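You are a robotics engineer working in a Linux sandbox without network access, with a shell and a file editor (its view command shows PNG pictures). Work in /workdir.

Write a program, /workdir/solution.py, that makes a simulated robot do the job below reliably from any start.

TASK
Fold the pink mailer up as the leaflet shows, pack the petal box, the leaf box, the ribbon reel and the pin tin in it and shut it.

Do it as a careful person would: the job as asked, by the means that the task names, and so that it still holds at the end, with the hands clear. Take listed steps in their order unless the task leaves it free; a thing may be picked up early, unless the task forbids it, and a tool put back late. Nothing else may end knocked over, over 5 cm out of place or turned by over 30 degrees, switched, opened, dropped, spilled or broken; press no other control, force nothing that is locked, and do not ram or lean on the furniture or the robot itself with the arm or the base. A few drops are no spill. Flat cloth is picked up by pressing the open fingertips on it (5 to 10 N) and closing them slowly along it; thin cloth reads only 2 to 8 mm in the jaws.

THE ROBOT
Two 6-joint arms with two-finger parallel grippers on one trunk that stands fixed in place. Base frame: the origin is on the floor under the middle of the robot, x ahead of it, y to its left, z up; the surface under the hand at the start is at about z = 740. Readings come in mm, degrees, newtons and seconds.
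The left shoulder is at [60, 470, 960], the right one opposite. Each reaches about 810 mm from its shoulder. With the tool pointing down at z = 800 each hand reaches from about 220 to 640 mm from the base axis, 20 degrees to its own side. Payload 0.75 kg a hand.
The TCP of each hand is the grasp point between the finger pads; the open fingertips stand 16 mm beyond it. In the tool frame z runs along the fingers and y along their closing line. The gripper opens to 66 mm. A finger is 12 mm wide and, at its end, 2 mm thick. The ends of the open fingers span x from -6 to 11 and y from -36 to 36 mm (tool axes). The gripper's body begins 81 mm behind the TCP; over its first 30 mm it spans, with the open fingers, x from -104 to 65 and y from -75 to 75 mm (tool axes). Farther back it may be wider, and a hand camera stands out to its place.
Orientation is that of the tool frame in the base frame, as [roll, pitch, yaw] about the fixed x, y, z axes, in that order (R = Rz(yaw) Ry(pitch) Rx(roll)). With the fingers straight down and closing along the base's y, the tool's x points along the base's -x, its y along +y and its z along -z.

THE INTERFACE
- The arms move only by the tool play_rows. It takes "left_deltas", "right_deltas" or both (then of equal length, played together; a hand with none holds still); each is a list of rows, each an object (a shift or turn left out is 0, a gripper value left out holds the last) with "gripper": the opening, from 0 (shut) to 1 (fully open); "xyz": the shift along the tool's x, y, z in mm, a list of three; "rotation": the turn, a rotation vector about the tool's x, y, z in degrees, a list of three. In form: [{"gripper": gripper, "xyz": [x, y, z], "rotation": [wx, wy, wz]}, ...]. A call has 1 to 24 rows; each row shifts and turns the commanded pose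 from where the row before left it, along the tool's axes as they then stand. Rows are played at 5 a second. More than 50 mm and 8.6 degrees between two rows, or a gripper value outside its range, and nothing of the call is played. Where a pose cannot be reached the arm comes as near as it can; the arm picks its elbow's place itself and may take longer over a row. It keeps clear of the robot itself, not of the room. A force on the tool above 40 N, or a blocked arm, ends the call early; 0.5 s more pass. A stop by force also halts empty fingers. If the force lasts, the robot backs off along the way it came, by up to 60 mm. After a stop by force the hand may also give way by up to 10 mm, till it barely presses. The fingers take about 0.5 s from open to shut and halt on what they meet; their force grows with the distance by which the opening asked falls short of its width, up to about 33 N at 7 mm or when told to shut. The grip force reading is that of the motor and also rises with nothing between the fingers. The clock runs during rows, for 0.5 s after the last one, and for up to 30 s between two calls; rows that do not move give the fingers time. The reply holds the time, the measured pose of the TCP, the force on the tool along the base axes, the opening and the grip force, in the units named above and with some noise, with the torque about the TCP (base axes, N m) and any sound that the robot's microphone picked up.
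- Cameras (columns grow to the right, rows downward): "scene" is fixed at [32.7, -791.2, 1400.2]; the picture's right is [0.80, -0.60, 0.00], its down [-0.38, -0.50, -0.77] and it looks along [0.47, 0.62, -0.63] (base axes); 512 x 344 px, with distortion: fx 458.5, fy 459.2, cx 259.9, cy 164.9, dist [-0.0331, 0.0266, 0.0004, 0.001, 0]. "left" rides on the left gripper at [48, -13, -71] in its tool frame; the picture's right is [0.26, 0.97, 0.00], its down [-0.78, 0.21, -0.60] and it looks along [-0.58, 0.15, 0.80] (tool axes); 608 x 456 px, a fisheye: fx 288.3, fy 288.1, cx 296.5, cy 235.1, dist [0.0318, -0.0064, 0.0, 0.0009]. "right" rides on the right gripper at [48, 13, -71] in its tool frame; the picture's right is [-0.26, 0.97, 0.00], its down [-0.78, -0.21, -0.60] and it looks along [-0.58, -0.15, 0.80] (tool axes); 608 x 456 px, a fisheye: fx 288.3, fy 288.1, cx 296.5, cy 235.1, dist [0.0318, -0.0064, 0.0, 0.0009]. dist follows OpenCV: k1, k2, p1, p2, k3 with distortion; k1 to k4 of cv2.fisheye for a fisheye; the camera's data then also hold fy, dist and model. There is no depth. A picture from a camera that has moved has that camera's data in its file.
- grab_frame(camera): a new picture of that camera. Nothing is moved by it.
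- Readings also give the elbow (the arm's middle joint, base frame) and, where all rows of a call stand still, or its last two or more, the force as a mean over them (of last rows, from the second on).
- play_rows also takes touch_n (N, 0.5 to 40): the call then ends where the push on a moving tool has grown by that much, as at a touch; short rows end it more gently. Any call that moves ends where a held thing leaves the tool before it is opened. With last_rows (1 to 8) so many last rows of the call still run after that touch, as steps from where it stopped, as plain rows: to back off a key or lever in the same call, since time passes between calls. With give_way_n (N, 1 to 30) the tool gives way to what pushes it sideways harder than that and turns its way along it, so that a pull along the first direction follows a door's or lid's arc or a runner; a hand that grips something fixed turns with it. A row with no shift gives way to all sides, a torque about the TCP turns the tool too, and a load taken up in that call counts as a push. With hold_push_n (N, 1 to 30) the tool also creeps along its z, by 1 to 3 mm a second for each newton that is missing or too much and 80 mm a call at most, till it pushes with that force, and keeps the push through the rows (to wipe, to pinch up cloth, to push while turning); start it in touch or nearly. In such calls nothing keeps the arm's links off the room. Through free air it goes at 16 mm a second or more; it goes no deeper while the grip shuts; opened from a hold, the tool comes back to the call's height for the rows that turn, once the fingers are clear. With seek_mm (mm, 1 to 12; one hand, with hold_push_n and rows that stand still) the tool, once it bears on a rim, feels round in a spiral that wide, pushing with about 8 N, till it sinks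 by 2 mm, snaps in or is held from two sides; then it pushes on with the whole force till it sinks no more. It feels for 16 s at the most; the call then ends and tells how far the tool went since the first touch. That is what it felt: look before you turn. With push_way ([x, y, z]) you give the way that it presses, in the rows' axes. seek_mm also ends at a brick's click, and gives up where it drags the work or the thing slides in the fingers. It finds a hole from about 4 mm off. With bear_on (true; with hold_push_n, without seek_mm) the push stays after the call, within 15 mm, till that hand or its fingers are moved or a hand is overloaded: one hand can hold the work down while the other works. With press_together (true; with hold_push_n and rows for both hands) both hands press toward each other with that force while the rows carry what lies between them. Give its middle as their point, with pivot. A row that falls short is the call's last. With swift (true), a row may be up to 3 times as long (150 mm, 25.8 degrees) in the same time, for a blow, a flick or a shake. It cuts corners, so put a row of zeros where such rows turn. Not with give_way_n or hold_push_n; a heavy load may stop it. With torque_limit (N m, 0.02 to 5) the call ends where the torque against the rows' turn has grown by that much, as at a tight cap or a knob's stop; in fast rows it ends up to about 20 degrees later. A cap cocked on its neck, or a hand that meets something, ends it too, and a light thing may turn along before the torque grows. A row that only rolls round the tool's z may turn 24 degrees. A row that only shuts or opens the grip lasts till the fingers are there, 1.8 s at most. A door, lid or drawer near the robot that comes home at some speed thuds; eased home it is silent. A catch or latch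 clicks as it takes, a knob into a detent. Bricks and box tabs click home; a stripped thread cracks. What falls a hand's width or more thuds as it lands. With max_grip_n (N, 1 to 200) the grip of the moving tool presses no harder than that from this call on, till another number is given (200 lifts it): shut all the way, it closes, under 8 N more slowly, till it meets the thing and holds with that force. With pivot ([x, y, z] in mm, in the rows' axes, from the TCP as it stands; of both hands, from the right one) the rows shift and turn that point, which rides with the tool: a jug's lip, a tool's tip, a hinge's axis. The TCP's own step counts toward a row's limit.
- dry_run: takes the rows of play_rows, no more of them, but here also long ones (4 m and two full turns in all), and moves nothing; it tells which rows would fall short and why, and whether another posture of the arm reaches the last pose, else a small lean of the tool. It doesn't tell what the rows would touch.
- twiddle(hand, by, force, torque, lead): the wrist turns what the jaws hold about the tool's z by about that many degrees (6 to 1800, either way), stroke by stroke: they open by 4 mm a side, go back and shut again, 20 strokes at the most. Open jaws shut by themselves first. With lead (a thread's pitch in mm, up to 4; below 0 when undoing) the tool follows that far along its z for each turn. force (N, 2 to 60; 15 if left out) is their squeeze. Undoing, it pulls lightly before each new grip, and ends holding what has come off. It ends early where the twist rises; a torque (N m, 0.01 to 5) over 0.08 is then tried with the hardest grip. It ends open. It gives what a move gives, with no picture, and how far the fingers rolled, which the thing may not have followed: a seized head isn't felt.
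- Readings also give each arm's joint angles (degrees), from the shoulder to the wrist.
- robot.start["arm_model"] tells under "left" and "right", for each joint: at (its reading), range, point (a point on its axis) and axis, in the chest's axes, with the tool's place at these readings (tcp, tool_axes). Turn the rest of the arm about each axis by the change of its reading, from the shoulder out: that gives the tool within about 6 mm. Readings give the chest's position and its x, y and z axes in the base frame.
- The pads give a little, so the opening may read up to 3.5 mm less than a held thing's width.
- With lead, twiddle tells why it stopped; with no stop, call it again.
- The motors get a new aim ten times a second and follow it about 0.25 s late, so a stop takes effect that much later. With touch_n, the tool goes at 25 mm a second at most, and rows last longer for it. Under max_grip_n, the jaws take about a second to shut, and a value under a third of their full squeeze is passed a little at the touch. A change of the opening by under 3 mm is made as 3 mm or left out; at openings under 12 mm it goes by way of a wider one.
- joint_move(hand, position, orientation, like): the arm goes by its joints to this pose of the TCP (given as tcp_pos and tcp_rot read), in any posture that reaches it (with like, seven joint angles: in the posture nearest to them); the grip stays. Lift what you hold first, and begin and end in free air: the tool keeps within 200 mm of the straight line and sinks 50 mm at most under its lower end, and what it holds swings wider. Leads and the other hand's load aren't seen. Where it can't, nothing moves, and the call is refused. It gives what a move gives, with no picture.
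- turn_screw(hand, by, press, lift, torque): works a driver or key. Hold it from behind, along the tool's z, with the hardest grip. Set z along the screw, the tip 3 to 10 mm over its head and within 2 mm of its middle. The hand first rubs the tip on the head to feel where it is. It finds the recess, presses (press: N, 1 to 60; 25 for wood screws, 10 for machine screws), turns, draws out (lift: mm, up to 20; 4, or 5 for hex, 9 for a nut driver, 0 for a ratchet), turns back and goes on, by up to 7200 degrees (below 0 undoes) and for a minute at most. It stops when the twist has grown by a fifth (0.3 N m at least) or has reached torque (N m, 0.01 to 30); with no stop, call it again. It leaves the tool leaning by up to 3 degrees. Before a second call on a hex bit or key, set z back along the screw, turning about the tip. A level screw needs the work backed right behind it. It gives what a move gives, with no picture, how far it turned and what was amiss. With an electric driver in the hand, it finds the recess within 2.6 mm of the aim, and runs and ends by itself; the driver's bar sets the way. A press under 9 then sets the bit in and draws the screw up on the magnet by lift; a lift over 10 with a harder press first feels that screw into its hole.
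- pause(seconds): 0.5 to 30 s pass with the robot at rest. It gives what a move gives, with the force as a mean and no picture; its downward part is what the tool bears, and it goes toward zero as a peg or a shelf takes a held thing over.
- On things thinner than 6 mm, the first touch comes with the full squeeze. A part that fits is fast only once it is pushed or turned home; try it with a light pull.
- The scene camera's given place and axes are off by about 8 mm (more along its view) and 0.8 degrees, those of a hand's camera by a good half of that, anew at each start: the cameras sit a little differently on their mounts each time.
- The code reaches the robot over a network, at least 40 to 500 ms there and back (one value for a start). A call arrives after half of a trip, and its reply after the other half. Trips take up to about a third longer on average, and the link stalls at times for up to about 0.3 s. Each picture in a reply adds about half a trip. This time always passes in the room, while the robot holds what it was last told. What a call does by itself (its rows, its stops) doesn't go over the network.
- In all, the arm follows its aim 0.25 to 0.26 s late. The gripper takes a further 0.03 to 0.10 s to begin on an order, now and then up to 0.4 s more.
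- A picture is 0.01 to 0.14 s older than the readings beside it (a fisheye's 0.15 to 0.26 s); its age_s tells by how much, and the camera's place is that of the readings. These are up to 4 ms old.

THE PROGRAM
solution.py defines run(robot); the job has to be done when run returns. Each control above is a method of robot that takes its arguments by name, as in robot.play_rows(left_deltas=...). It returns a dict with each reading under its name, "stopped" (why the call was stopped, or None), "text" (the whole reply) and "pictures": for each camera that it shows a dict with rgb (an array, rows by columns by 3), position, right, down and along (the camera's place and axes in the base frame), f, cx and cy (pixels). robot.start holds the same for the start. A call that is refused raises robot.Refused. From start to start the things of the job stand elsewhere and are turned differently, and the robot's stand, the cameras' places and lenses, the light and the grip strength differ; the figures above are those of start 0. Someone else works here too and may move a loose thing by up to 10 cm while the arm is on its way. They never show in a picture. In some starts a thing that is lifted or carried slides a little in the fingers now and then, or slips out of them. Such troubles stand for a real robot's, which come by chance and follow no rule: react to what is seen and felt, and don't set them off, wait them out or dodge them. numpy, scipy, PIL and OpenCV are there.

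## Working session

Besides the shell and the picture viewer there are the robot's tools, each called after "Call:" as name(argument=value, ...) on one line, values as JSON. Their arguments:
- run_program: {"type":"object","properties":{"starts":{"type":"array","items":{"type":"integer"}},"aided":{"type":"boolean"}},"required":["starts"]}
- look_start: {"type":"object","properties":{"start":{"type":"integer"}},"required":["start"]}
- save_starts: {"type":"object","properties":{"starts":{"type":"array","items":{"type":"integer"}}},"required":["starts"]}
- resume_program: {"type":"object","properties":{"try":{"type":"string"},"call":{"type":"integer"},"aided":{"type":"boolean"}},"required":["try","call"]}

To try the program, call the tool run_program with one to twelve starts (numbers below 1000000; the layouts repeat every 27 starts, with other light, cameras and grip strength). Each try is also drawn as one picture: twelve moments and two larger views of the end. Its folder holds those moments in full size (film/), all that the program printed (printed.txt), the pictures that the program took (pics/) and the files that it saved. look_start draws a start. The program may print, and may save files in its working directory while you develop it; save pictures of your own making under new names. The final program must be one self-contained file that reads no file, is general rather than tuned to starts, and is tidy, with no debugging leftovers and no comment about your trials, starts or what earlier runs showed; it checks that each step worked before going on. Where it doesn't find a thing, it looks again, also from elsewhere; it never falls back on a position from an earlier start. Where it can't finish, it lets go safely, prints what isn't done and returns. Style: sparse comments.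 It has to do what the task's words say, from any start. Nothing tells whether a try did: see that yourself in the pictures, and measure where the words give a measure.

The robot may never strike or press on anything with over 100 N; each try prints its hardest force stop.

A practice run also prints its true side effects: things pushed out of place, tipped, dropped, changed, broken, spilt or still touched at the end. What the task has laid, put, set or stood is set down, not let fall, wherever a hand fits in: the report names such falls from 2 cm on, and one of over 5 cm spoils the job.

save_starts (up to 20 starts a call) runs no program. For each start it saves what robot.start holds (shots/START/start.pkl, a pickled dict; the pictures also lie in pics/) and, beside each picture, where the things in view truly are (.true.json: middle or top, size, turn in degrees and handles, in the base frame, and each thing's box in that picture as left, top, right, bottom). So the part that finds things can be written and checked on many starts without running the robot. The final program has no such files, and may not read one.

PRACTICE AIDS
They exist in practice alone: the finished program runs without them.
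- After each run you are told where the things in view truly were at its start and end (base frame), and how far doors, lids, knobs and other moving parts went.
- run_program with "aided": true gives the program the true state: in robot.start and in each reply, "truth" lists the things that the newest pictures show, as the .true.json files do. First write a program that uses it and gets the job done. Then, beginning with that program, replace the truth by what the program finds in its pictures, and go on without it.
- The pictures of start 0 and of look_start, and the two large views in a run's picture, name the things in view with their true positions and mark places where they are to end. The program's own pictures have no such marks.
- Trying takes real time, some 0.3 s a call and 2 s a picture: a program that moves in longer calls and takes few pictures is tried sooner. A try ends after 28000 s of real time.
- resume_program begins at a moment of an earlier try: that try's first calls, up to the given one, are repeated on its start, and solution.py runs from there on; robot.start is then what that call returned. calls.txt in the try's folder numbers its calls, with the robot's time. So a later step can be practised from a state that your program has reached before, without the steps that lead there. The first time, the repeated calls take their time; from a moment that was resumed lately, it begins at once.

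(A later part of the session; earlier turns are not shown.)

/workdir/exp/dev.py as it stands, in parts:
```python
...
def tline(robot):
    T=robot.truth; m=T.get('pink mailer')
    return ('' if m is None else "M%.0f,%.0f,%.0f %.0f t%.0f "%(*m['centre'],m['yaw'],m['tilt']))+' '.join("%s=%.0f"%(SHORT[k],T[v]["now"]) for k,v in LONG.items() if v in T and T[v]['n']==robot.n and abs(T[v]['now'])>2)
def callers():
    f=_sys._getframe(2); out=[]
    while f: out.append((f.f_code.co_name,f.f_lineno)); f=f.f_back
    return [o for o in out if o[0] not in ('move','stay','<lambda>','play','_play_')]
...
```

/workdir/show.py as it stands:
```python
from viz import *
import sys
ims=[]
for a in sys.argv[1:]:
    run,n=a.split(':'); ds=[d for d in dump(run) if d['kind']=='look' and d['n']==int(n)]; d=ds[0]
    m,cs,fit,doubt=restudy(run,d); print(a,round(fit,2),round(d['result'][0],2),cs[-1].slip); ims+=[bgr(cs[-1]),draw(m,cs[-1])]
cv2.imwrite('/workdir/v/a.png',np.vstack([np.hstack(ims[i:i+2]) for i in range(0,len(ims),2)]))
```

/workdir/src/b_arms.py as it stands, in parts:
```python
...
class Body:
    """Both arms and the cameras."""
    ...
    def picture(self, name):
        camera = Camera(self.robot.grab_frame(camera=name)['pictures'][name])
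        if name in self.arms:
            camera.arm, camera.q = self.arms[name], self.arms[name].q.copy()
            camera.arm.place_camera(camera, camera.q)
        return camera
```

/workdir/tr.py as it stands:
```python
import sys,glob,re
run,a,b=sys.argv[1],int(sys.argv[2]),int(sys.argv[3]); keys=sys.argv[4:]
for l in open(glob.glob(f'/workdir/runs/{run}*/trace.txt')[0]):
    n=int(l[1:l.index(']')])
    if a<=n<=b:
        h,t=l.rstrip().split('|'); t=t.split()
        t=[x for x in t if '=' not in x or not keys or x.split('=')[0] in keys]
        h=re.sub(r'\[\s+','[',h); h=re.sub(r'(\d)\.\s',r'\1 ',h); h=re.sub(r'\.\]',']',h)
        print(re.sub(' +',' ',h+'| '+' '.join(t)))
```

```bash
cd /workdir; python3 tr.py 066_start40 520 563 | cut -c1-260; cat src/b_arms.py
```

```text
[520] travel>swing:1229 r p[153.4 49.9 132 ] e[0.1 0.4 -1.3] F[-2 1 3] w0.0 | 
[521] pinch_wing>approach:1243 r p[129.1 50.7 123 ] e[-1 -0.3 -1 ] F[4 -4 4] w0.0 | 
[522] take_over_lid>pinch_wing:2196 r p[51.6 47.5 115.6] e[4.6 6.3 0.7] F[5 -3 4] w14.9 | 
[523] take_over_lid>pinch_wing:2197 r p[51.8 49.9 116.2] e[4.8 8.7 1.2] F[6 -0 3] w2.2 | 
[524] pinch_wing>open_fork:2175 r p[51.7 49.9 116.2] e[4.7 8.7 1.2] F[7 -0 4] w2.2 | 
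[525] pinch_wing>open_fork:2176 r p[48.2 16.5 110.6] e[1.1 1 -0.3] F[-3 6 -5] w65.9 | 
[526] open_fork>let_go:1267 r p[48.3 16.5 110.7] e[1.2 1 -0.2] F[-4 6 -5] w65.9 | 
[527] open_fork>let_go:1271 r p[97.1 11.8 129.7] e[-0.9 -0.5 -1.5] F[-5 3 -4] w65.9 | 
[528] look>swing:1229 r p[97.9 12.8 179.2] e[-0.2 0.5 -2.1] F[0 -1 -4] w65.9 | 
[529] look>swing:1229 r p[131.6 25 185.1] e[0.1 -0.2 0.1] F[1 -1 -4] w65.9 | 
[530] look>swing:1229 r p[130.8 23.7 134.7] e[-0.8 -1.5 -0.3] F[-1 1 2] w65.9 | 
[532] travel>swing:1229 r p[152.4 49.2 181.9] e[-0.9 -0.4 -1.4] F[-3 4 -4] w0.0 | 
[533] travel>swing:1229 r p[152.5 49.2 131.2] e[-0.7 -0.5 -2.1] F[-1 1 3] w0.0 | 
[534] pinch_wing>approach:1243 r p[131.3 50.7 124 ] e[1.2 -0.4 -0.1] F[5 -4 2] w0.0 | 
[535] take_over_lid>pinch_wing:2196 r p[49.5 47.1 115.8] e[2.5 5.8 0.8] F[5 -2 3] w15.4 | 
[536] take_over_lid>pinch_wing:2197 r p[50 49.2 116.2] e[3 7.9 1.2] F[5 -1 4] w2.2 | 
[537] pinch_wing>open_fork:2175 r p[50 49.3 116.2] e[2.9 8 1.3] F[5 -1 4] w2.2 | 
[538] pinch_wing>open_fork:2176 r p[47.5 16.3 110.2] e[0.5 0.6 -0.7] F[-4 6 -5] w65.8 | 
[539] open_fork>let_go:1267 r p[47.6 16.1 110.2] e[0.6 0.4 -0.7] F[-4 6 -4] w65.8 | 
[540] open_fork>let_go:1271 r p[97.7 11.8 129.5] e[-0.4 -0.6 -1.8] F[-5 3 -5] w65.6 | 
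[542] look>swing:1229 r p[182.4 52.3 184.8] e[-0.3 -0.5 -0.4] F[-1 0 -4] w65.6 | 
[543] look>swing:1229 r p[138.7 50.3 110 ] e[-1 0.6 -0 ] F[3 -3 2] w65.6 | 
[546] travel>swing:1229 r p[152.8 47.8 182.7] e[-0.6 -0.7 -0.5] F[-3 4 -3] w0.0 | 
[547] travel>swing:1229 r p[153 48.7 131.2] e[-0.4 0.1 -2 ] F[-1 1 3] w0.0 | 
[548] pinch_wing>approach:1243 r p[130 49.5 124.3] e[-0.3 -0.5 0.3] F[2 -3 3] w0.0 | 
[549] take_over_lid>pinch_wing:2196 r p[47 40.3 113.8] e[-0 -0.6 -1.2] F[4 -5 3] w15.0 | 
[550] take_over_lid>pinch_wing:2197 r p[47.5 43.1 114.3] e[0.4 2.2 -0.7] F[6 -4 4] w1.9 | 
[551] pinch_wing>open_fork:2175 r p[47.4 43.2 114.3] e[0.4 2.3 -0.7] F[5 -3 4] w1.9 | 
[552] pinch_wing>open_fork:2176 r p[46.9 14.1 108.9] e[-0.2 -1.1 -2.1] F[-3 5 -4] w65.9 | 
[553] open_fork>let_go:1267 r p[46.9 13.8 109 ] e[-0.1 -1.4 -2.1] F[-3 5 -4] w65.9 | 
[554] open_fork>let_go:1271 r p[97.3 11.8 129.4] e[-0.7 -0.2 -2.1] F[-4 3 -5] w65.9 | 
[556] look>swing:1229 r p[182.3 50.8 185.6] e[-0.5 0.3 0.5] F[-2 2 -3] w65.9 | 
[557] look>swing:1229 r p[139.2 47.9 108.9] e[-0.6 -0.1 -1.1] F[4 -4 1] w65.9 | 
[559] back_off>let_go:1267 l p[-48.1 52.2 96.7] e[-0.6 -1.1 4.8] F[-0 0 1] w1.9 | 
[560] back_off>let_go:1269 l p[-47.6 52.7 97.1] e[-0.2 -0.6 5.2] F[1 1 -0] w22.1 | 
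[561] back_off>let_go:1271 l p[-110.2 46 120.9] e[0.5 -0.4 -0.4] F[3 5 -4] w22.1 | 
[562] back_off>let_go:1267 r p[137.2 48.6 109.5] e[-1.8 -0.8 -0.5] F[3 -4 1] w65.9 | 
[563] back_off>let_go:1271 r p[181.2 51.2 164.7] e[-0.8 -0.7 -0.4] F[-2 5 -3] w65.9 | 


# ---------------------------------------------------------------- arms

TIP = vec(3.4, 0, 16)
OPEN = 66.0
STIFFNESS = vec(60, 265, 227, 10, 37, 10.4)


def read_pose(reply, hand):
    return vec(*reply[hand + '_tcp_pos']), Rotation.from_euler('xyz', reply[hand + '_tcp_rot'], degrees=True).as_matrix()


class Droop:
    """Learns how far each joint rests from its command: a constant, gravity, friction and a local remainder."""

    def __init__(self):
        self.x = np.array([[0] * 6, [0, 0.6, 0.4, 0, 0, 0], [0.3, 0.47, 0.33, 0.2, 0.05, 0.2], [0] * 6], float).T
        self.P = np.array([np.diag(vec(0.15, a, 0.15, 0.12) ** 2) for a in (0.01, 0.2, 0.25, 1, 0.6, 1)])

    @staticmethod
    def terms(hand, q, lag):
        p, R = forward(hand, q)
        lever = -jacobian(hand, q, p + R @ vec(-20, 0, -110))[2] / 300
        return np.stack([np.ones(6), lever, -lag, np.ones(6)], 1)

    def forget(self, turn):
        keep = np.exp(-np.abs(turn).max() / 10)
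        self.x[:, 3] *= keep
        self.P[:, 3] *= keep
        self.P[:, :, 3] *= keep
        self.P[:, 3, 3] += (1 - keep ** 2) * 0.12 ** 2

    def learn(self, terms, miss, valid):
        for j in np.flatnonzero(valid & (np.abs(miss) < 1.5)):
            self.P[j, 3, 3] += 0.05 ** 2
            gain = self.P[j] @ terms[j] / (terms[j] @ self.P[j] @ terms[j] + 0.05 ** 2)
            self.x[j] += gain * miss[j]
            self.P[j] -= np.outer(gain, terms[j] @ self.P[j])


class Arm:
    """One arm. Its poses are those of the point between the fingertips, corrected by the calibration."""

    def __init__(self, hand, start):
        self.hand, self.side = hand, SIDE[hand]
        self.offset = np.zeros(6)
        self.adrift = True
        self.read(start)
        camera = Camera(start['pictures'][hand])
        p, R = self.reading
        self.mount = R.T @ (camera.p - p), R.T @ camera.R
        self.droop = Droop()
        self.grip = self.width
        self.anchor(self.reading)

    def read(self, reply):
        self.reading = read_pose(reply, self.hand)
        rough = np.delete(np.array(reply[self.hand + '_joint angles'], float), 2)
        p, R = forward(self.hand, rough)
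        J = jacobian(self.hand, rough) * np.r_[[np.pi / 180] * 3, 1, 1, 1][:, None]
        weight = vec(10, 10, 10, 25, 25, 25)
        miss = np.r_[self.reading[0] - p, rotvec(self.reading[1] @ R.T)]
        A = J * weight[:, None]
        self.q = rough + np.linalg.solve(A.T @ A + np.eye(6) * 25 ** 2, A.T @ (miss * weight))
        self.width = reply[self.hand + '_grip_width']
        self.force = vec(*reply[self.hand + '_ft_force'])

    def anchor(self, pose):
        self.command = pose
        self.aim = self.q.copy()
        self.lag = np.zeros(6)
        self.push = np.zeros(3)
        self.lever = 0.0

    def sag(self, q):
        return (Droop.terms(self.hand, q, self.lag) * self.droop.x).sum(1)

    def learn(self, before):
        miss = self.q - self.aim
        dragged = ((self.q - before) * self.lag > 0.06) | (miss * self.lag < 0)
        self.droop.learn(Droop.terms(self.hand, self.aim, self.lag), miss, dragged & (np.abs(self.lag) > 0.95))

    def pose_at(self, q):
        p, R = forward(self.hand, q + self.offset)
        return p + R @ TIP, R

    def pose(self):
        return self.pose_at(self.q)

    def target(self):
        return self.pose_at(self.aim)

    def joints_for(self, p, R, near=None):
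        q = inverse(self.hand, p - R @ TIP, R, None if near is None else near + self.offset)
        if q is None:
            return None
        q = q - self.offset
        return q if (q > LOW + 3).all() and (q < HIGH - 3).all() and q[2] > 22 else None

    def place_camera(self, camera, q):
        p, R = forward(self.hand, q + self.offset)
        camera.p, camera.R = p + R @ self.mount[0], R @ self.mount[1]
        camera.slip, camera.play = np.zeros(6), vec(1.2, 1.2, 1.2, 0.35, 0.35, 0.35)

    def command_for(self, q, push):
        """The pose to ask for to get to joints q: ahead of them by the joints' friction and by the push wanted."""
        self.lag = np.clip(self.lag + (q - self.aim) / 0.12, -1, 1)
        self.droop.forget(q - self.aim)
        self.aim, self.push = q, push
        p, R = self.pose_at(q)
        torque = jacobian(self.hand, q, p + R[:, 1] * self.lever)[:3].T @ push / 1000
        return forward(self.hand, q - self.sag(q) + np.degrees(torque / STIFFNESS))

    def row(self, pose, grip):
        (p0, R0), (p, R) = self.command, pose
        row = {'xyz': (R0.T @ (p - p0)).tolist(), 'rotation': rotvec(R0.T @ R).tolist()}
        if abs(grip - self.grip) > 0.01:
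            row['gripper'] = float(np.clip(grip / OPEN, 0, 1))
        self.command, self.grip = pose, grip
        return row

    def line(self, poses, speed=100, grip=None, push=None):
        """Steps of 0.2 s along straight lines through the poses."""
        steps, q, a = [], self.aim, self.target()
        for b in poses:
            b = np.asarray(b[0], float), a[1] if b[1] is None else b[1]
            n = max(norm(b[0] - a[0]) / (0.2 * speed), norm(rotvec(a[1].T @ b[1])) / min(6.5, 1.5 + 0.05 * speed))
            n, t = max(1, int(np.ceil(n - 0.01))), 0.0
            while t < 1 - 1e-6:
                dt = min(1 / n, 1 - t)
                while True:
                    new = self.joints_for(*blend(a, b, t + dt), q)
                    if new is None:
                        raise Failed(f'the {self.hand} arm cannot reach {np.round(b[0])}')
                    if np.abs(new - q).max() < 11 or dt < 0.02 / n:
                        break
                    dt /= 2
                q, t = new, t + dt
                steps.append(q)
            a = b
        last = ([self.aim] + steps)[-2]
        if np.abs(q - last).max() > 0.5:
            steps[-1:] = [last + (q - last) * t for t in (0.6, 0.88, 1)]
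        return self.dress(steps, grip, push)

    def follow(self, stations, speed=45):
        """Steps through stations of pose, opening and push, all three changing evenly."""
        steps, (a, grip, push), q = [], (self.target(), self.grip, self.push), self.aim
        for b, new_grip, new_push in stations:
            n = max(1, int(np.ceil(max(norm(b[0] - a[0]) / (0.2 * speed), norm(rotvec(a[1].T @ b[1])) / 4, abs(new_grip - grip) / 8))))
            for t in np.arange(1, n + 1) / n:
                q = self.joints_for(*blend(a, b, t), q)
                if q is None:
                    raise Failed(f'the {self.hand} arm cannot reach {np.round(b[0])}')
                steps.append((q, grip + (new_grip - grip) * t, push + (new_push - push) * t))
            a, grip, push = b, new_grip, new_push
        return steps

    def swing(self, goal, speed=150, grip=None):
        """Steps along a straight line in the joints."""
        path = [self.pose_at(self.aim + (goal - self.aim) * t) for t in np.linspace(0, 1, 13)]
        n = max(max(norm(b[0] - a[0]) / (0.2 * speed), norm(rotvec(a[1].T @ b[1])) / 6.5) for a, b in zip(path, path[1:]))
        n = max(1, int(np.ceil(max(n * 12, np.abs(goal - self.aim).max() / 10))))
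        share = np.r_[np.arange(1, n), n - 0.4, n - 0.12, n] / n
        return self.dress([self.aim + (goal - self.aim) * t for t in share], grip, None)

    def dress(self, steps, grip, push):
        push = self.push if push is None else np.asarray(push, float)
        return [(q, self.grip if grip is None else grip, self.push + (push - self.push) * (i + 1) / len(steps))
                for i, q in enumerate(steps)]

    def stay(self, n=1, grip=None, push=None):
        return self.dress([self.aim] * n, grip, push)


class Body:
    """Both arms and the cameras."""

    def __init__(self, robot):
        self.robot = robot
        self.arms = {hand: Arm(hand, robot.start) for hand in HANDS}
        self.left, self.right = self.arms['left'], self.arms['right']
        self.reply, self.clicks = robot.start, 0

    def take(self, reply):
        self.reply = reply
        self.clicks += str(reply.get('heard', '')).count('click')
        for arm in self.arms.values():
            arm.read(reply)

    def command(self, arm, pose, like):
        angles = Rotation.from_matrix(pose[1]).as_euler('xyz', degrees=True)
        try:
            self.take(self.robot.joint_move(hand=arm.hand, position=pose[0].tolist(), orientation=angles.tolist(),
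                                            like=np.insert(like, 2, 0).tolist()))
        except self.robot.Refused as refusal:
            raise Failed(f'a move was refused: {refusal}') from None
        arm.command = pose

    def resume(self, arm, pose):
        try:
            self.command(arm, pose, arm.q)
        except Failed:
            arm.command, arm.adrift = arm.reading, True

    def jump(self, arm, q):
        self.command(arm, forward(arm.hand, q), q)
        arm.anchor(arm.command)
        arm.adrift = False

    def play(self, plans, rest=0, free=False, **options):
        """Plays the arms' steps together. Free moves, which touch nothing, teach the droop."""
        before, aims = {arm: arm.q for arm in plans}, []
        for i in range(max(len(steps) for steps in plans.values()) + rest):
            steps = {arm: steps[min(i, len(steps) - 1)] for arm, steps in plans.items()}
            aims.append({arm: (arm.command_for(q, push), grip) for arm, (q, grip, push) in steps.items()})
        while aims:
            rows, done = {arm: [] for arm in aims[0]}, []
            for aim in aims:
                legs = {arm: (arm.command, pose) for arm, (pose, _) in aim.items()}
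                parts = 1 + int(max(max(norm(b[0] - a[0]) / 49, norm(rotvec(a[1].T @ b[1])) / 8.4) for a, b in legs.values()))
                if len(done) + parts > 24:
                    break
                done += [done[-1] + 1 if done else 1] * parts
                for arm, (a, b) in legs.items():
                    rows[arm] += [arm.row(blend(a, b, (k + 1) / parts), aim[arm][1]) for k in range(parts)]
            idle = [arm for arm in self.arms.values() if arm not in plans]
            self.take(self.robot.play_rows(**{arm.hand + '_deltas': r for arm, r in rows.items()}, **options))
            stop = self.reply['stopped'] or ''
            if 'left the tool' in stop:
                # A stop sets both arms' commands to where the arms are, so they are given their commands anew.
                aims = aims[done[int(stop.split()[3]) - 1] - 1:]
                aims = [{**{arm: (arm.command, arm.grip) for arm in idle}, **aim} for aim in aims]
                for arm in idle:
                    self.resume(arm, arm.reading)
                for arm in plans:
                    self.resume(arm, aims[0][arm][0])
                    arm.grip = -1.0
                aims = aims[1:] or aims
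            elif stop or any('out of reach' in key for key in self.reply):
                for arm in self.arms.values() if stop else plans:
                    arm.anchor(arm.reading)
                    arm.adrift = True
                raise Failed(f'a move ended early: {stop or "out of reach"}')
            else:
                aims = aims[done[-1]:]
        for arm in plans if free else ():
            if not arm.adrift and norm(arm.force) < 18:
                arm.learn(before[arm])

    def move(self, arm, p, R=None, speed=100, grip=None, push=None, **options):
        self.play({arm: arm.line([(p, R)], speed, grip, push)}, **options)

    def stay(self, arm, rows, grip=None, push=None, **options):
        self.play({arm: arm.stay(rows, grip, push)}, **options)

    def pause(self, seconds):
        self.take(self.robot.pause(seconds=seconds))

    def settle(self, *arms, within=1.2, tries=4):
        """Works off what the joints' friction has left of the way to the target."""
        for _ in range(tries):
            plans = {}
            for arm in arms:
                if norm(arm.pose()[0] - arm.target()[0]) < within or norm(arm.force) > 18:
                    continue
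                miss = arm.aim - arm.q
                lever = np.linalg.norm(jacobian(arm.hand, arm.q)[:3], axis=0) * np.pi / 180
                off = np.abs(miss) * np.maximum(lever, 1) > 0.4 * within
                arm.lag = np.where(off, np.sign(miss), arm.lag)
                plans[arm] = arm.stay(1)
            if not plans:
                break
            self.play(plans, free=True)

    def insist(self, *arms, within=1.5, most=7, tries=2):
        """Pushes harder, within a limit, where a load keeps the fingertips from their target."""
        for _ in range(tries):
            plans = {}
            for arm in arms:
                miss = arm.target()[0] - arm.pose()[0]
                if norm(miss) > within:
                    J = jacobian(arm.hand, arm.aim, arm.target()[0])[:3]
                    push = arm.push + 0.7 * np.linalg.solve(J @ (J / STIFFNESS).T / 1000 + 0.3 * np.eye(3), miss)
                    plans[arm] = arm.stay(2, push=push * min(1, most / norm(push)))
            if not plans:
                break
            self.play(plans)

    def picture(self, name):
        camera = Camera(self.robot.grab_frame(camera=name)['pictures'][name])
        if name in self.arms:
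            camera.arm, camera.q = self.arms[name], self.arms[name].q.copy()
            camera.arm.place_camera(camera, camera.q)
        return camera
```

```bash
cd /workdir; python3 show.py 066_start40:493 066_start40:504 066_start40:531 066_start40:558
```

```text
066_start40:493 0.65 0.65 [ 0.1 -0.2  1.3  0.2 -0.1  0. ]
066_start40:504 0.72 0.72 [ 0.4 -0.2  1.   0.1  0.1 -0.1]
066_start40:531 0.64 0.64 [-0.1 -0.   0.9  0.3 -0.1  0. ]
066_start40:558 0.73 0.73 [ 0.1  0.   0.9  0.2 -0.1 -0. ]
```

View /workdir/v/a.png

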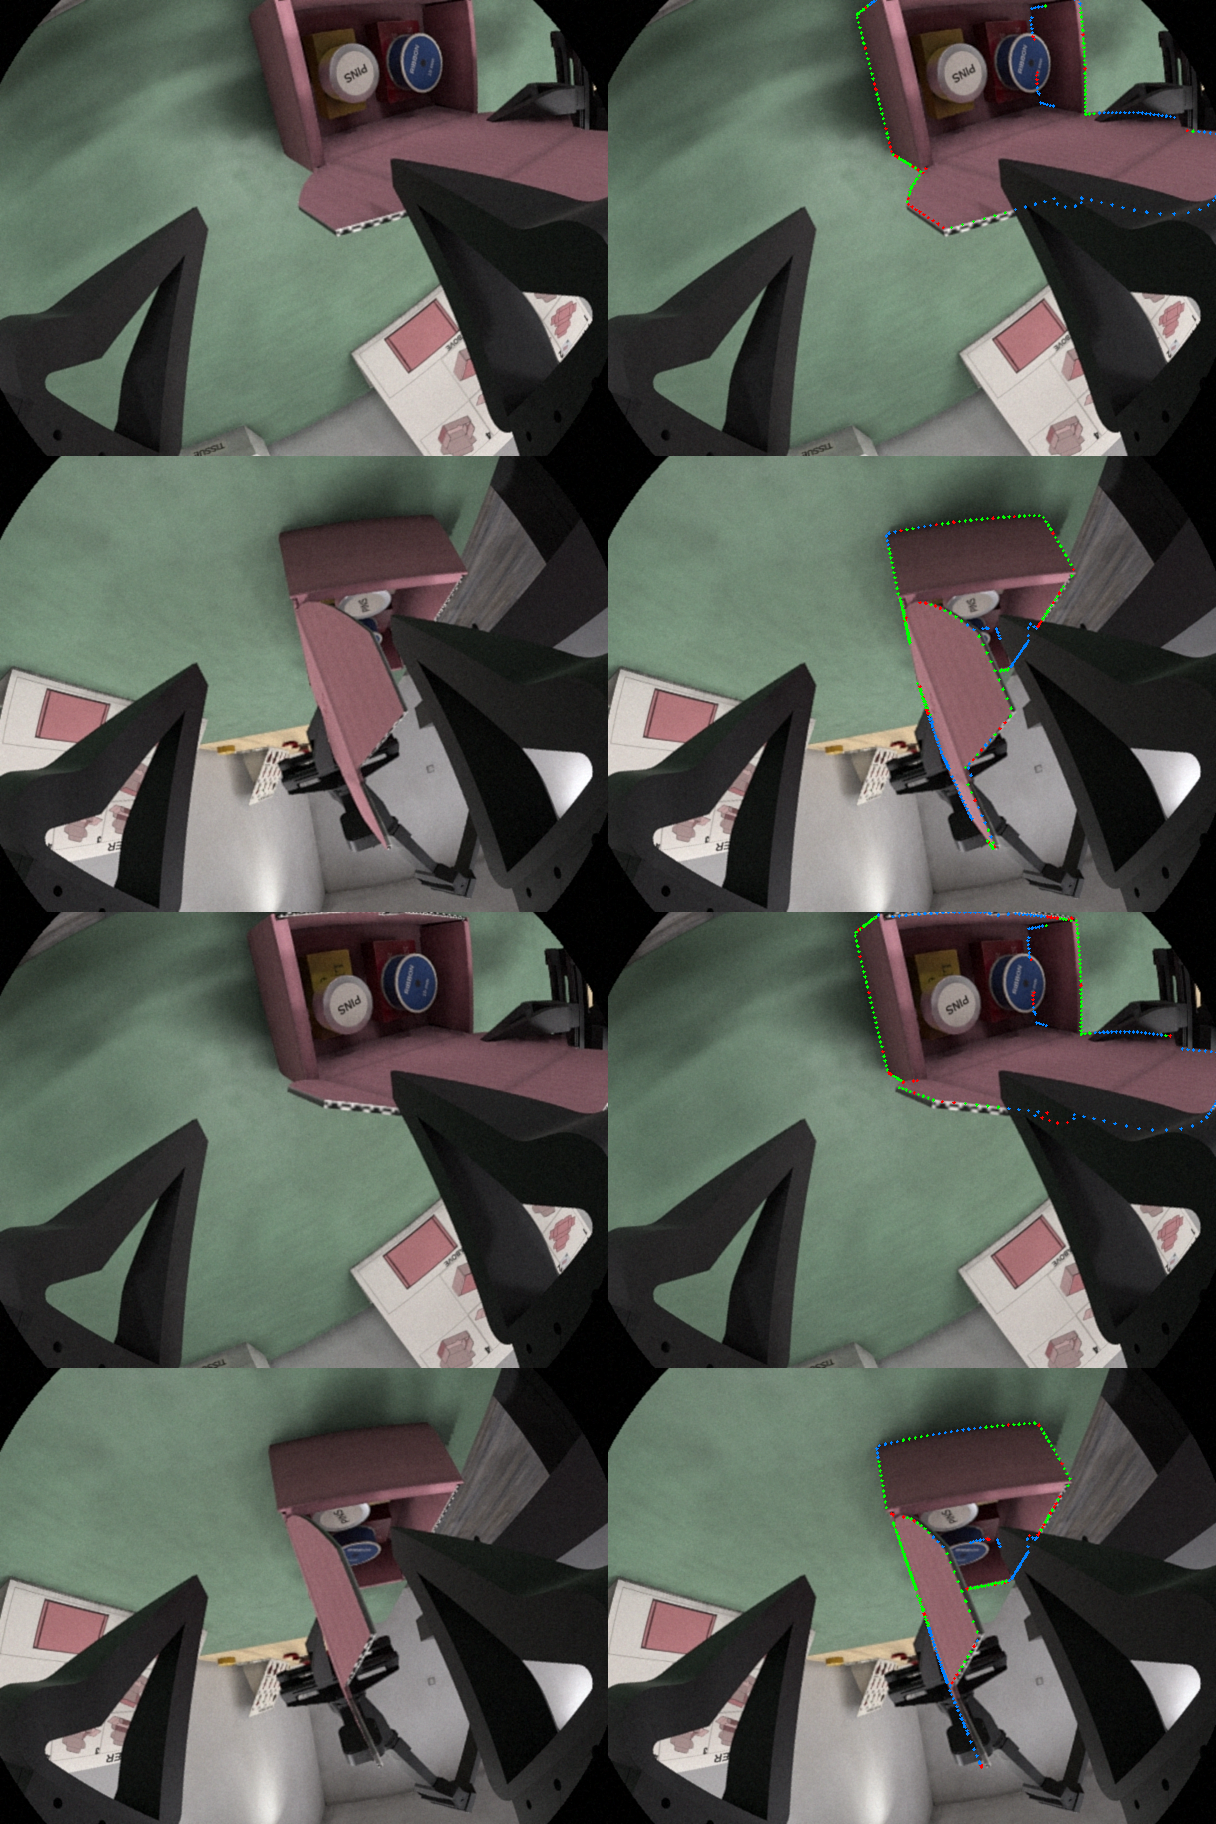

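```bash
cd /workdir; cat src/c_model.py; cat exp/dev.py; cat build.py; ls exp
```

```text
# ---------------------------------------------------------------- the mailer

# The mailer's frame: origin in the middle of the floor, x to the right, y toward the lid, z up.
POSE = ('x', 'y', 'yaw')
CARD = 2.8
HALF_L, HALF_W, EAR_X, WALL_H, LID_L, WING_X = 88.3, 54.5, 85.0, 52.8, 105.4, 77.3


def mirrored(points):
    return [(-x, y) for x, y in reversed(points)]


def make_panels():
    """Name: parent, a point and the axis of its crease, outline on the flat blank, cut edges."""
    notch = [(10.3 * cos(a), -107.7 + 10.3 * sin(a)) for a in (180, 135, 90, 45, 0)]
    flap = [(72.6, 212.7), (72.6, 240), (70.1, 249), (63, 256.9), (52, 260.5)]
    slots = [edge for x in (-81.8, 81.8) for y in (-28.6, 28.6) for edge in (
        [(x - 2.2, y - 10.5), (x - 2.2, y + 10.5)], [(x + 2.2, y + 10.5), (x + 2.2, y - 10.5)],
        [(x + 1.5, y - 11.4), (x - 1.5, y - 11.4)], [(x - 1.5, y + 11.4), (x + 1.5, y + 11.4)])]
    rim = [(-85, -107.7)] + notch + [(85, -107.7)]
    panels = {
        'floor': (None, None, None, [(-88.3, -54.5), (88.3, -54.5), (88.3, 54.5), (-88.3, 54.5)], slots),
        'front': ('floor', (0, -54.5), -EX, rim + [(85, -54.5), (-85, -54.5)], [rim]),
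        'back': ('floor', (0, 54.5), EX, [(-85, 54.5), (85, 54.5), (85, 107.3), (-85, 107.3)], []),
        'lid': ('back', (0, 107.3), EX, [(-77.3, 107.3), (77.3, 107.3), (77.3, 212.7), (-77.3, 212.7)], []),
        'flap': ('lid', (0, 212.7), EX, flap + mirrored(flap), [flap + mirrored(flap)])}
    ear = [(85, 58), (131, 58), (135.5, 62), (135.5, 89.5), (110, 104), (85, 105.4)]
    front_ear = [(x, -y) for x, y in reversed(ear)]
    wing = [(77.3, 108.5), (84, 111), (91.6, 115), (100.1, 122.4), (110, 135), (121, 154), (121.1, 191.5), (77.3, 206.7)]
    outer = [(88.3, -56), (141.4, -56), (141.4, 56), (88.3, 56)]
    inner = [(148.1, -51.7), (199.4, -48.9), (199.4, 48.9), (148.1, 51.7)]
    for name, parent, x, outline, cuts in (
            ('front ear', 'front', 85, front_ear, [front_ear]),
            ('back ear', 'back', 85, ear, [ear]),
            ('wing', 'lid', 77.3, wing, [wing[1:]]),
            ('outer', 'floor', 88.3, outer, [outer[:2], outer[2:]]),
            ('top', 'outer', 141.4, [(141.4, -52), (148.1, -51.7), (148.1, 51.7), (141.4, 52)], []),
            ('inner', 'top', 148.1, inner, [inner[:2] + [(199.4, -41)], [(199.4, -15), (199.4, 15)], [(199.4, 41)] + inner[2:]])):
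        own = parent in ('outer', 'top')
        panels['right ' + name] = ('right ' * own + parent, (x, 0), -EY, outline, cuts)
        panels['left ' + name] = ('left ' * own + parent, (-x, 0), EY, mirrored(outline), [mirrored(c) for c in cuts])
    return panels


def edge_samples(cuts, spacing=4.0):
    points, normals = [], []
    for cut in cuts:
        for a, b in zip(np.array(cut[:-1], float), np.array(cut[1:], float)):
            n, t = max(1, int(norm(b - a) / spacing)), unit(b - a)
            points += [np.r_[a + (b - a) * (i + 0.5) / n, 0] for i in range(n)]
            normals += [vec(t[1], -t[0], 0)] * n
    return np.reshape(points, (-1, 3)), np.reshape(normals, (-1, 3))


PANELS = make_panels()
CREASES = [name for name in PANELS if name != 'floor']
EDGES = {name: edge_samples(panel[4]) for name, panel in PANELS.items()}
FLAT_POINTS, FLAT_NORMALS = (np.concatenate([e[i] for e in EDGES.values()]) for i in (0, 1))


class Mailer:
    def __init__(self, x, y, yaw):
        self.state = dict.fromkeys(CREASES, 0.0)
        self.state.update(x=x, y=y, yaw=yaw)

    def frames(self, **changes):
        """For each panel, the turn and shift that take it from the flat blank to where it is."""
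        s = {**self.state, **changes}
        out = {'floor': (rot_z(s['yaw']), vec(s['x'], s['y'], TABLE + CARD / 2))}
        for name in CREASES:
            parent, point, axis = PANELS[name][:3]
            R, p = out[parent]
            turn, point = rot(axis * s[name]), vec(*point, 0)
            out[name] = R @ turn, p + R @ (point - turn @ point)
        return out

    @property
    def place(self):
        return vec(*(self.state[name] for name in POSE))

    @property
    def R(self):
        return rot_z(self.state['yaw'])

    def at(self, x, y, z=0.0):
        """The world's point for a point in the mailer's frame; z counts from the table."""
        return self.R @ vec(x, y, z) + vec(self.state['x'], self.state['y'], TABLE)

    def local(self, p):
        return (p - self.at(0, 0)) @ self.R

    def hand_pose(self, point, lean, camera):
        return self.at(*point), self.R @ leaning(lean, camera)


# ---------------------------------------------------------------- colours and edges in pictures

TABLE_GREEN = vec(109, 132, 109)


def prepare(camera):
    """Balances the picture by the table's green and sorts its pixels by colour."""
    if hasattr(camera, 'pink'):
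        return
    rgb, gain = camera.rgb.astype(np.float32), np.ones(3, np.float32)
    soft = cv2.blur(rgb, (3, 3))
    for least in (0.012, 0.035):
        pixels = soft[::4, ::4].reshape(-1, 3) * gain
        light = pixels.sum(1)
        table = (pixels[:, 1] - np.maximum(pixels[:, 0], pixels[:, 2]) > least * light) & (light > 0.3 * np.percentile(light, 90))
        if table.mean() > 0.02:
            gain *= TABLE_GREEN / np.median(pixels[table], 0)
    # In glare the card's red is cut off; its blue still tells it from paper and tin.
    glare = (soft[..., 0] > 248) & (soft[..., 1] < 253) & (soft[..., 2] * gain[2] > 0.985 * soft[..., 1] * gain[1])
    glare = cv2.dilate(glare.astype(np.uint8), np.ones((3, 3))) > 0
    for image in (rgb, soft):
        image[glare, 0] = np.maximum(image[glare, 0], 1.27 * image[glare, 1] * gain[1] / gain[0])
    camera.light = rgb @ gain
    camera.pink = np.maximum(rgb[..., 0] * gain[0] - rgb[..., 1] * gain[1], 0)
    r, g, b = (soft * gain).transpose(2, 0, 1)
    light = r + g + b
    green = (g - np.maximum(r, b) > 0.022 * light + 2.5) & (np.abs(r - b) < 0.1 * light)
    card = (r - g > 0.035 * light + 11) & (g > 0.52 * r) & (b > 0.85 * g)
    red = (g <= 0.52 * r) & (r > 45) & (b < 0.7 * r) & (b > 0.6 * g)
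    yellow = (r - b > 0.13 * light) & (g > 0.65 * r) & (g - b > 0.09 * light) & (light > 120)
    blue = (b - r > 0.1 * light) & (b - g > 0.04 * light) & (light > 110)
    plain = ~(green | card | red | yellow | blue)
    dark = plain & (light < 230)
    camera.colours = dict(green=green, card=card, red=red, crimson=red & (g < 0.42 * r), yellow=yellow, blue=blue, dark=dark, white=plain & (light > 380))
    camera.hidden = cv2.dilate(cv2.erode(dark.astype(np.uint8), np.ones((9, 9))), np.ones((15, 15)))


def evidence(camera, **weights):
    prepare(camera)
    return sum(camera.colours[name] * np.float32(weight) for name, weight in weights.items())


def across(camera, points, tangents, normals):
    """Where edge points show in the picture, the outward way across the edge there, and whether they can be seen."""
    prepare(camera)
    uv = camera.project(points)
    t = camera.project(points + tangents) - uv
    n = np.stack([t[:, 1], -t[:, 0]], 1) / (np.linalg.norm(t, axis=1)[:, None] + 1e-9)
    n *= np.sign(((camera.project(points + normals) - uv) * n).sum(1))[:, None]
    return uv, n, in_view(camera, uv)


def in_view(camera, uv):
    inside = (uv > 4).all(1) & (uv < camera.size - 5).all(1)
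    return inside & (map_coordinates(camera.hidden, uv.T[::-1], order=0, cval=1) == 0)


def find_edges(camera, points, tangents, normals, reach):
    """Searches across each projected edge point for the place where pink ends."""
    uv, n, _ = across(camera, points, tangents, normals)
    s = np.arange(-reach - 4, reach + 4.01, 0.5)
    grid = (uv[:, None] + n[:, None] * s[None, :, None]).transpose(2, 0, 1)[::-1]
    pink, light = (map_coordinates(image, grid, order=1) for image in (camera.pink, camera.light))
    drop = -gaussian_filter1d(pink, 1.5, axis=1, order=1)
    k = (drop * np.exp(-0.5 * (s / (0.9 * reach)) ** 2))[:, 6:-6].argmax(1) + 6
    i = np.arange(len(points))
    before, peak, after = drop[i, k - 1], drop[i, k], drop[i, k + 1]
    found = uv + n * (s[k] + 0.5 * np.clip((before - after) / (2 * (before - 2 * peak + after) - 1e-9), -1, 1))[:, None]
    ok = (pink[i, k - 5] > 0.06 * light[i, k - 5]) & (peak > 1.5) & (peak >= np.maximum(before, after))
    ok &= np.minimum(pink[i, k + 2], pink[i, k + 5]) < 0.6 * pink[i, k - 5]
    return found, n, ok & in_view(camera, found)


def flat_edges(state):
    R = rot_z(state[2])
    normals = FLAT_NORMALS @ R.T
    return FLAT_POINTS @ R.T + vec(state[0], state[1], TABLE + CARD), np.cross(EZ, normals), normals


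def solve(residuals, x, prior, spread, scale, rounds=4):
    """Robust least squares with a Gaussian prior; gives the solution, its residuals and its covariance."""
    x = x.copy()
    for _ in range(rounds):
        r = residuals(x)
        J = np.stack([(residuals(x + 0.02 * e) - r) / 0.02 for e in np.eye(len(x))], 1)
        step = np.zeros(len(x))
        for _ in range(3):
            w = 1 / (scale ** 2 + (r + J @ step) ** 2)
            H = J.T @ (J * w[:, None]) + np.diag(spread ** -2.0)
            step = -np.linalg.solve(H, J.T @ (w * r) + (x - prior) / spread ** 2)
        x += step
        if np.abs(step).max() < 0.3:
            break
    return x, residuals(x), np.linalg.inv(H)


# ---- development harness
import pickle, base64, zlib, io, time as _time, traceback, sys as _sys, types as _types
np.set_printoptions(precision=1, suppress=True, linewidth=200)
LONG={'front':'front wall','back':'back wall','lid':'lid','flap':'tuck flap'}; SHORT={'front':'F','back':'B','lid':'L','flap':'T'}
for _s in HANDS:
    for _k,(_v,_w) in {'front ear':('front ear','fe'),'back ear':('back ear','be'),'outer':('outer wall','o'),'top':('wall top','t'),'inner':('inner wall','i'),'wing':('lid wing','w')}.items():
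        LONG[_s+' '+_k]=_s+' '+_v; SHORT[_s+' '+_k]=_s[0].upper()+_w
LOG=[]; _print=print
def print(*a):
    s=' '.join(str(x) for x in a); LOG.append(s)
    if s.startswith(('While','FAIL','DONE','Not')) or 'force' in s: _print(s[:230])
DUMP=[]; TRACE=[]; VERBOSE=set()
class Counted:
    def __init__(s, robot, n=0):
        s._r=robot; s.n=n; s.start=robot.start; s.Refused=robot.Refused; s.truth={}; s.t=0; s.note(robot.start)
    def note(s, r):
        s.t=r.get('time_s',s.t)
        for t in r.get('truth') or []: s.truth[t['name'].replace('pink mailer ','')]={**t,'n':s.n}
    def __getattr__(s, name):
        if name.startswith('_'): raise AttributeError(name)
        def call(**kw):
            r=getattr(s._r,name)(**kw); s.n+=1; s.note(r)
            extra={k:v for k,v in r.items() if (not k.startswith(('left','right','chest')) or 'reach' in k) and k not in ('text','time_s','truth','pictures','taken','stops so far') and v}
            if extra: print('     [%d]'%s.n, str(extra)[:200])
            return r
        return call
def tline(robot):
    T=robot.truth; m=T.get('pink mailer')
    return ('' if m is None else "M%.0f,%.0f,%.0f %.0f t%.0f "%(*m['centre'],m['yaw'],m['tilt']))+' '.join("%s=%.0f"%(SHORT[k],T[v]["now"]) for k,v in LONG.items() if v in T and T[v]['n']==robot.n and abs(T[v]['now'])>2)
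def callers():
    f=_sys._getframe(2); out=[]
    while f: out.append((f.f_code.co_name,f.f_lineno)); f=f.f_back
    return [o for o in out if o[0] not in ('move','stay','<lambda>','play','_play_')]
_play=Body.play
def _play_(body,plans,*a,**k):
    try: return _play(body,plans,*a,**k)
    finally:
        c=callers(); m=BENCH[0].mailer; s=''
        for arm in plans:
            p,t=arm.pose()[0],arm.target()[0]; f=(lambda v:v) if m is None else (lambda v:v@m.R)
            s+=f" {arm.hand[0]} p{p if m is None else m.local(p)} e{f(p-t)} F{f(arm.force).round()} w{arm.width}"
        TRACE.append(f"[{body.robot.n}] {c[1][0]}>{c[0][0]}:{c[0][1]}{s} | {tline(body.robot)}")
Body.play=_play_
_picture=Body.picture
def _picture_(body,name):
    c=_picture(body,name); c.n=body.robot.n; c.hand=name; return c
Body.picture=_picture_
def cdump(c):
    if hasattr(c,'arm'):
        k=Camera.__new__(Camera); c.arm.place_camera(k,c.q); return dict(n=c.n,hand=c.hand,q=c.q,p=k.p,R=k.R)
    return dict(n=c.n,hand=c.hand,p=c.p,R=c.R)
def compare(bench):
    T=bench.body.robot.truth; st=bench.mailer.state; m=T.get('pink mailer'); n=bench.body.robot.n
    s='M %.0f,%.0f %.0f'%tuple(bench.mailer.place)
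    if m: s+=' (%+.1f %+.1f %+.1f z%.0f t%.0f)'%(st['x']-m['centre'][0],st['y']-m['centre'][1],wrap(st['yaw']-m['yaw']),m['centre'][2]-741,m['tilt'])
    for k,v in LONG.items():
        t=T.get(v,{}).get('now')
        if abs(st[k])>1.5 or t is not None and abs(t)>1.5:
            s+=' %s=%.0f'%(SHORT[k],st[k])+('' if t is None or abs(st[k]-t)<2.5 else '(%.0f%s)'%(t,'' if T[v]['n']==n else '?'))+('~' if bench.doubt[k]>2.5 else '')
    return s
_study=Bench.study; FITS=[]
def _study_(bench,cameras,prior,spreads):
    r=_study(bench,cameras,prior,spreads); FITS.append(round(r[0],2))
    DUMP.append(dict(kind='look',n=bench.body.robot.n,cams=[cdump(c) for c in cameras],prior=dict(prior),spreads=dict(spreads),result=r,truth=dict(bench.body.robot.truth))); return r
Bench.study=_study_
_look=Bench.look
def _look_(bench,arm,*a,**k):
    FITS.clear()
    try: return _look(bench,arm,*a,**k)
    finally: print(f'   [{bench.body.robot.n}] {bench.body.robot.t:.0f}s {callers()[0][0]} {arm.hand[0]} {FITS}',compare(bench))
Bench.look=_look_
_sight=sight
def sight(bench,thing,cameras,*a,**k):
    before=None if thing.place is None else thing.place.copy(); r=_sight(bench,thing,cameras,*a,**k); t=bench.body.robot.truth.get(thing.name)
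    DUMP.append(dict(kind='sight',n=bench.body.robot.n,cams=[cdump(c) for c in cameras],name=thing.name,before=before,base=thing.base,result=(r,thing.place),truth=dict(bench.body.robot.truth),mailer=dict(bench.mailer.state)))
    e='' if t is None else ' true %s'%vec(*t['centre'],t['yaw']) if not r else ' err %s z%.0f t%.0f'%(vec(*(thing.place[:2]-t['centre'][:2]),0 if thing.round else wrap(thing.place[2]-t['yaw'],180)),t['centre'][2],t['tilt'])
    print(f'   [{bench.body.robot.n}] {callers()[0][0]} {thing.name} {r} {thing.place}{e}'); return r
_mismatch=mismatch
def mismatch(frames,camera):
    r=_mismatch(frames,camera); bench=BENCH[0]; who=[c[0] for c in callers() if c[0] not in ('moved','approach','press')][0]
    DUMP.append(dict(kind='check',n=camera.n,cams=[cdump(camera)],who=who,result=r,mailer=dict(bench.mailer.state),truth=dict(bench.body.robot.truth)))
    if r>0.03: print(f'   [{camera.n}] check {who} {r:.3f}')
    return r
_attempt=Bench.attempt
def _attempt_(bench,what,*a):
    save(bench); print(f'[{bench.body.robot.n}] {bench.body.robot.t:.0f}s {what}')
    if what in STOP: raise SystemError('stopped before '+what)
    return _attempt(bench,what,*a)
Bench.attempt=_attempt_; STOP=(); PREP=None
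CKS={}; BENCH=[None]; STAGE=[0]
def save(bench):
    body=bench.body; r=body.robot; reply=body.reply; body.robot=None; body.reply={k:v for k,v in reply.items() if k not in ('pictures','truth')}
    CKS[r.n]=zlib.compress(pickle.dumps((r.n,r.truth,bench,STAGE[0]))); body.robot=r; body.reply=reply
CLASSES=('Body','Arm','Mailer','Camera','Thing','Droop','Bench','Table')
class _U(pickle.Unpickler):
    def find_class(s, mod, name):
        return globals()[name] if name in CLASSES else super().find_class(mod,name)
def restore(robot):
    n,truth,bench,stage=_U(io.BytesIO(zlib.decompress(base64.b64decode(CK)))).load(); body=bench.body
    body.robot=Counted(robot,n); body.robot.truth={**truth,**body.robot.truth}
    return bench,stage
_m=_sys.modules.setdefault('devmod',_types.ModuleType('devmod'))
for _c in CLASSES: globals()[_c].__module__='devmod'; setattr(_m,_c,globals()[_c])
LAST=99
def run(robot):
    bench,stage=restore(robot) if 'CK' in globals() else (Bench(Counted(robot)),0)
    BENCH[0]=bench; t0=_time.time()
    try:
        if PREP: PREP(bench)
        for STAGE[0] in range(stage,min(LAST+1,len(STAGES))):
            STAGES[STAGE[0]](bench)
            if STAGE[0]==0: print(compare(bench),'edge',bench.table.edge,'ends',bench.table.ends[14:-14:10],'offsets',bench.left.offset,bench.right.offset)
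        print('DONE')
    except Exception as e:
        print('FAIL',repr(e),' '.join(f'{f.name}:{f.lineno}' for f in traceback.extract_tb(e.__traceback__)))
    try:
        STAGE[0]+=1; save(bench); STAGE[0]-=1
        if LAST>9 and not STOP: withdraw(bench)
    finally:
        print(f'[{bench.body.robot.n}] {bench.body.robot.t:.0f}s real {_time.time()-t0:.0f}s cpu {_time.process_time():.0f}',tline(bench.body.robot))
        pickle.dump(DUMP,open('dump.pkl','wb')); pickle.dump(CKS,open('cks.pkl','wb')); open('trace.txt','w').write('\n'.join(TRACE)); open('log.txt','w').write('\n'.join(LOG)+'\n')
        steps=[l.split('s ',1)[1] for l in LOG if l.startswith('[') and ' real ' not in l]
        _print('repeats',{s:steps.count(s) for s in steps if steps.count(s)>1+('front wall' in s)},'clicks',bench.body.clicks)
import sys, glob, base64, pickle
src=''.join(open(f).read() for f in sorted(glob.glob('/workdir/src/[a-z]_*.py')))
if len(sys.argv)>1:
    src+=open('/workdir/exp/dev.py').read()
    for a in sys.argv[1:]:
        if a=='dev': continue
        if ':' in a and a[0].isdigit():
            run,n=a.split(':'); ck=pickle.load(open(glob.glob(f'/workdir/runs/{run}*/cks.pkl')[0],'rb'))[int(n)]
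            src+='\nCK=%r\n'%base64.b64encode(ck).decode()
        elif '=' in a: src+='\n'+a+'\n'
        else: src+='\n'+open(a).read()
compile(src,'solution.py','exec'); open('/workdir/solution.py','w').write(src)
dev.py
p1.py
```

```bash
cd /workdir; cat src/h_folds.py | sed -n 1,80p; cat > exp/fine.py <<'E'
_play2=Body.play
def _fine(body,plans,*a,**k):
    who=[c[0] for c in callers()]
    if 'pinch_wing' in who[:3] and len(plans)==1 and len(next(iter(plans.values())))>12:
        arm=next(iter(plans)); steps=plans[arm]
        for i in range(0,len(steps),2):
            _play2(body,{arm:steps[i:i+2]})
            body.picture(arm.hand)
            TRACE.append(f"[{body.robot.n}] pic | {tline(body.robot)}")
        return
    return _play2(body,plans,*a,**k)
Body.play=_fine
_pw=pinch_wing; COUNT=[0]
def pinch_wing(bench,arm):
    COUNT[0]+=1
    if COUNT[0]>2: raise SystemError('enough')
    return _pw(bench,arm)
LAST=5
E
python3 build.py dev exp/fine.py 066_start40:482
```

```text
# ---------------------------------------------------------------- folding

class Crease:
    """The plane across a crease at one place along it. Angles count from the panel's flat position."""

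    def __init__(self, mailer, name, along, camera=1):
        parent, point, axis = PANELS[name][:3]
        R, p = mailer.frames()[parent]
        self.origin = R @ (vec(*point, 0) + np.abs(axis) * along) + p
        self.axis, self.up = R @ axis, R[:, 2]
        self.out = np.cross(self.up, self.axis)
        self.camera = self.axis * camera

    def ray(self, angle):
        return self.out * cos(angle) + self.up * sin(angle)

    def at(self, angle, radius, under=0.0):
        return self.origin + self.ray(angle) * radius + self.ray(angle - 90) * under

    def plane(self, p):
        return vec((p - self.origin) @ self.out, (p - self.origin) @ self.up)

    def tool(self, angle):
        return frame(-self.ray(angle), x=self.camera)

    def outer_finger(self, p, angle, width):
        """The pose, with the wrist toward that angle, that has the outer fingertip at p."""
        return p + self.ray(angle + 90) * width / 2, self.tool(angle)


def ease(arm, poses, width=OPEN):
    """How far the arm stays from its limits along these poses; below zero it cannot follow them."""
    least, q = 40.0, None
    for pose in poses:
        q = arm.joints_for(*pose, q)
        if q is None:
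            return -50.0
        least = min(least, (q - LOW).min() - 8, (HIGH - q).min() - 8, q[2] - 30, q[4] - 14, plate_gap(arm, q, width))
    return least
```

Call:
resume_program(try="066_start40", call=482, aided=true)

```text
start 40: the program ran to its end; ended at 1423 s after 144 calls; force stops 0; side effects: none; picture: runs/067_start40/film.png
truly, at the start (base frame, mm): pink mailer middle [370.0, 78.0, 741.0], turned -111.0 degrees; petal box middle [589.0, 371.0, 749.0], turned 176.0 degrees; pink mailer inside top [374.0, 77.0, 743.0], turned -111.0 degrees; leaf box middle [332.0, -266.0, 748.0], turned -24.0 degrees; ribbon reel middle [586.0, 291.0, 749.0], turned -143.0 degrees; pin tin middle [564.0, -151.0, 748.0], turned -133.0 degrees; pink mailer left inner wall middle [433.0, 241.0, 741.0], turned to 0.0 degrees (shut 90.0, open 0.0); pink mailer left wall top middle [422.0, 213.0, 741.0], turned to 0.0 degrees (shut 90.0, open 0.0); pink mailer left outer wall middle [411.0, 185.0, 741.0], turned to -0.0 degrees (shut 90.0, open 0.0); pink mailer left front ear middle [335.0, 208.0, 741.0], turned to -0.0 degrees (shut 90.0, open 0.0); pink mailer left back ear middle [484.0, 151.0, 741.0], turned to 0.0 degrees (shut 90.0, open 0.0); pink mailer right inner wall middle [308.0, -85.0, 741.0], turned to 0.0 degrees (shut 90.0, open 0.0); pink mailer right wall top middle [318.0, -57.0, 741.0], turned to 0.0 degrees (shut 90.0, open 0.0); pink mailer right outer wall middle [329.0, -29.0, 741.0], turned to -0.0 degrees (shut 90.0, open 0.0); pink mailer right back ear middle [406.0, -52.0, 741.0], turned to 0.0 degrees (shut 90.0, open 0.0); pink mailer right front ear middle [257.0, 5.0, 741.0], turned to -0.0 degrees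 (shut 90.0, open 0.0)
truly, at the end (base frame, mm): pink mailer inside top [349.0, 4.0, 743.0], turned -105.0 degrees; pink mailer left wall top middle [367.0, 88.0, 795.0], turned to 83.7 degrees (shut 90.0, open 0.0); pink mailer left outer wall middle [368.0, 91.0, 768.0], turned to 89.5 degrees (shut 90.0, open 0.0); pink mailer left inner wall middle [366.0, 84.0, 769.0], turned to 95.5 degrees (shut 90.0, open 0.0); pink mailer front wall middle [292.0, 19.0, 768.0], turned to 89.1 degrees (shut 90.0, open 0.0); pink mailer tuck flap middle [295.0, 19.0, 767.0], turned to 88.0 degrees (shut 90.0, open 0.0); pink mailer lid middle [346.0, 5.0, 792.0], turned to 91.5 degrees (shut 90.0, open 0.0); pink mailer back wall middle [398.0, -9.0, 768.0], turned to 91.0 degrees (shut 90.0, open 0.0); pink mailer right lid wing middle [327.0, -65.0, 773.0], turned to 103.3 degrees (shut 90.0, open 0.0); pink mailer right wall top middle [324.0, -77.0, 795.0], turned to 81.4 degrees (shut 90.0, open 0.0); pink mailer right inner wall middle [325.0, -73.0, 770.0], turned to 97.7 degrees (shut 90.0, open 0.0); pink mailer right outer wall middle [323.0, -80.0, 768.0], turned to 89.5 degrees (shut 90.0, open 0.0)
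truly, parts that move: pink mailer left inner wall turns from 90 (shut) to 0 (open) degrees: 0 at the start, 0 to 110.6 on the way, 95.5 at the end; pink mailer left wall top turns from 90 (shut) to 0 (open) degrees: 0 at the start, 0 to 98.7 on the way, 83.7 at the end; pink mailer left outer wall turns from 90 (shut) to 0 (open) degrees: -0 at the start, -0 to 90.9 on the way, 89.5 at the end; pink mailer left front ear turns from 90 (shut) to 0 (open) degrees: -0 at the start, -48.9 to 172 on the way, 89.6 at the end; pink mailer left back ear turns from 90 (shut) to 0 (open) degrees: 0 at the start, -40.3 to 172 on the way, 89.6 at the end; pink mailer right inner wall turns from 90 (shut) to 0 (open) degrees: 0 at the start, 0 to 110.7 on the way, 97.7 at the end; pink mailer right wall top turns from 90 (shut) to 0 (open) degrees: 0 at the start, 0 to 90.7 on the way, 81.4 at the end; pink mailer right outer wall turns from 90 (shut) to 0 (open) degrees: -0 at the start, -0 to 90.9 on the way, 89.5 at the end
DONE
repeats {} clicks 4
```

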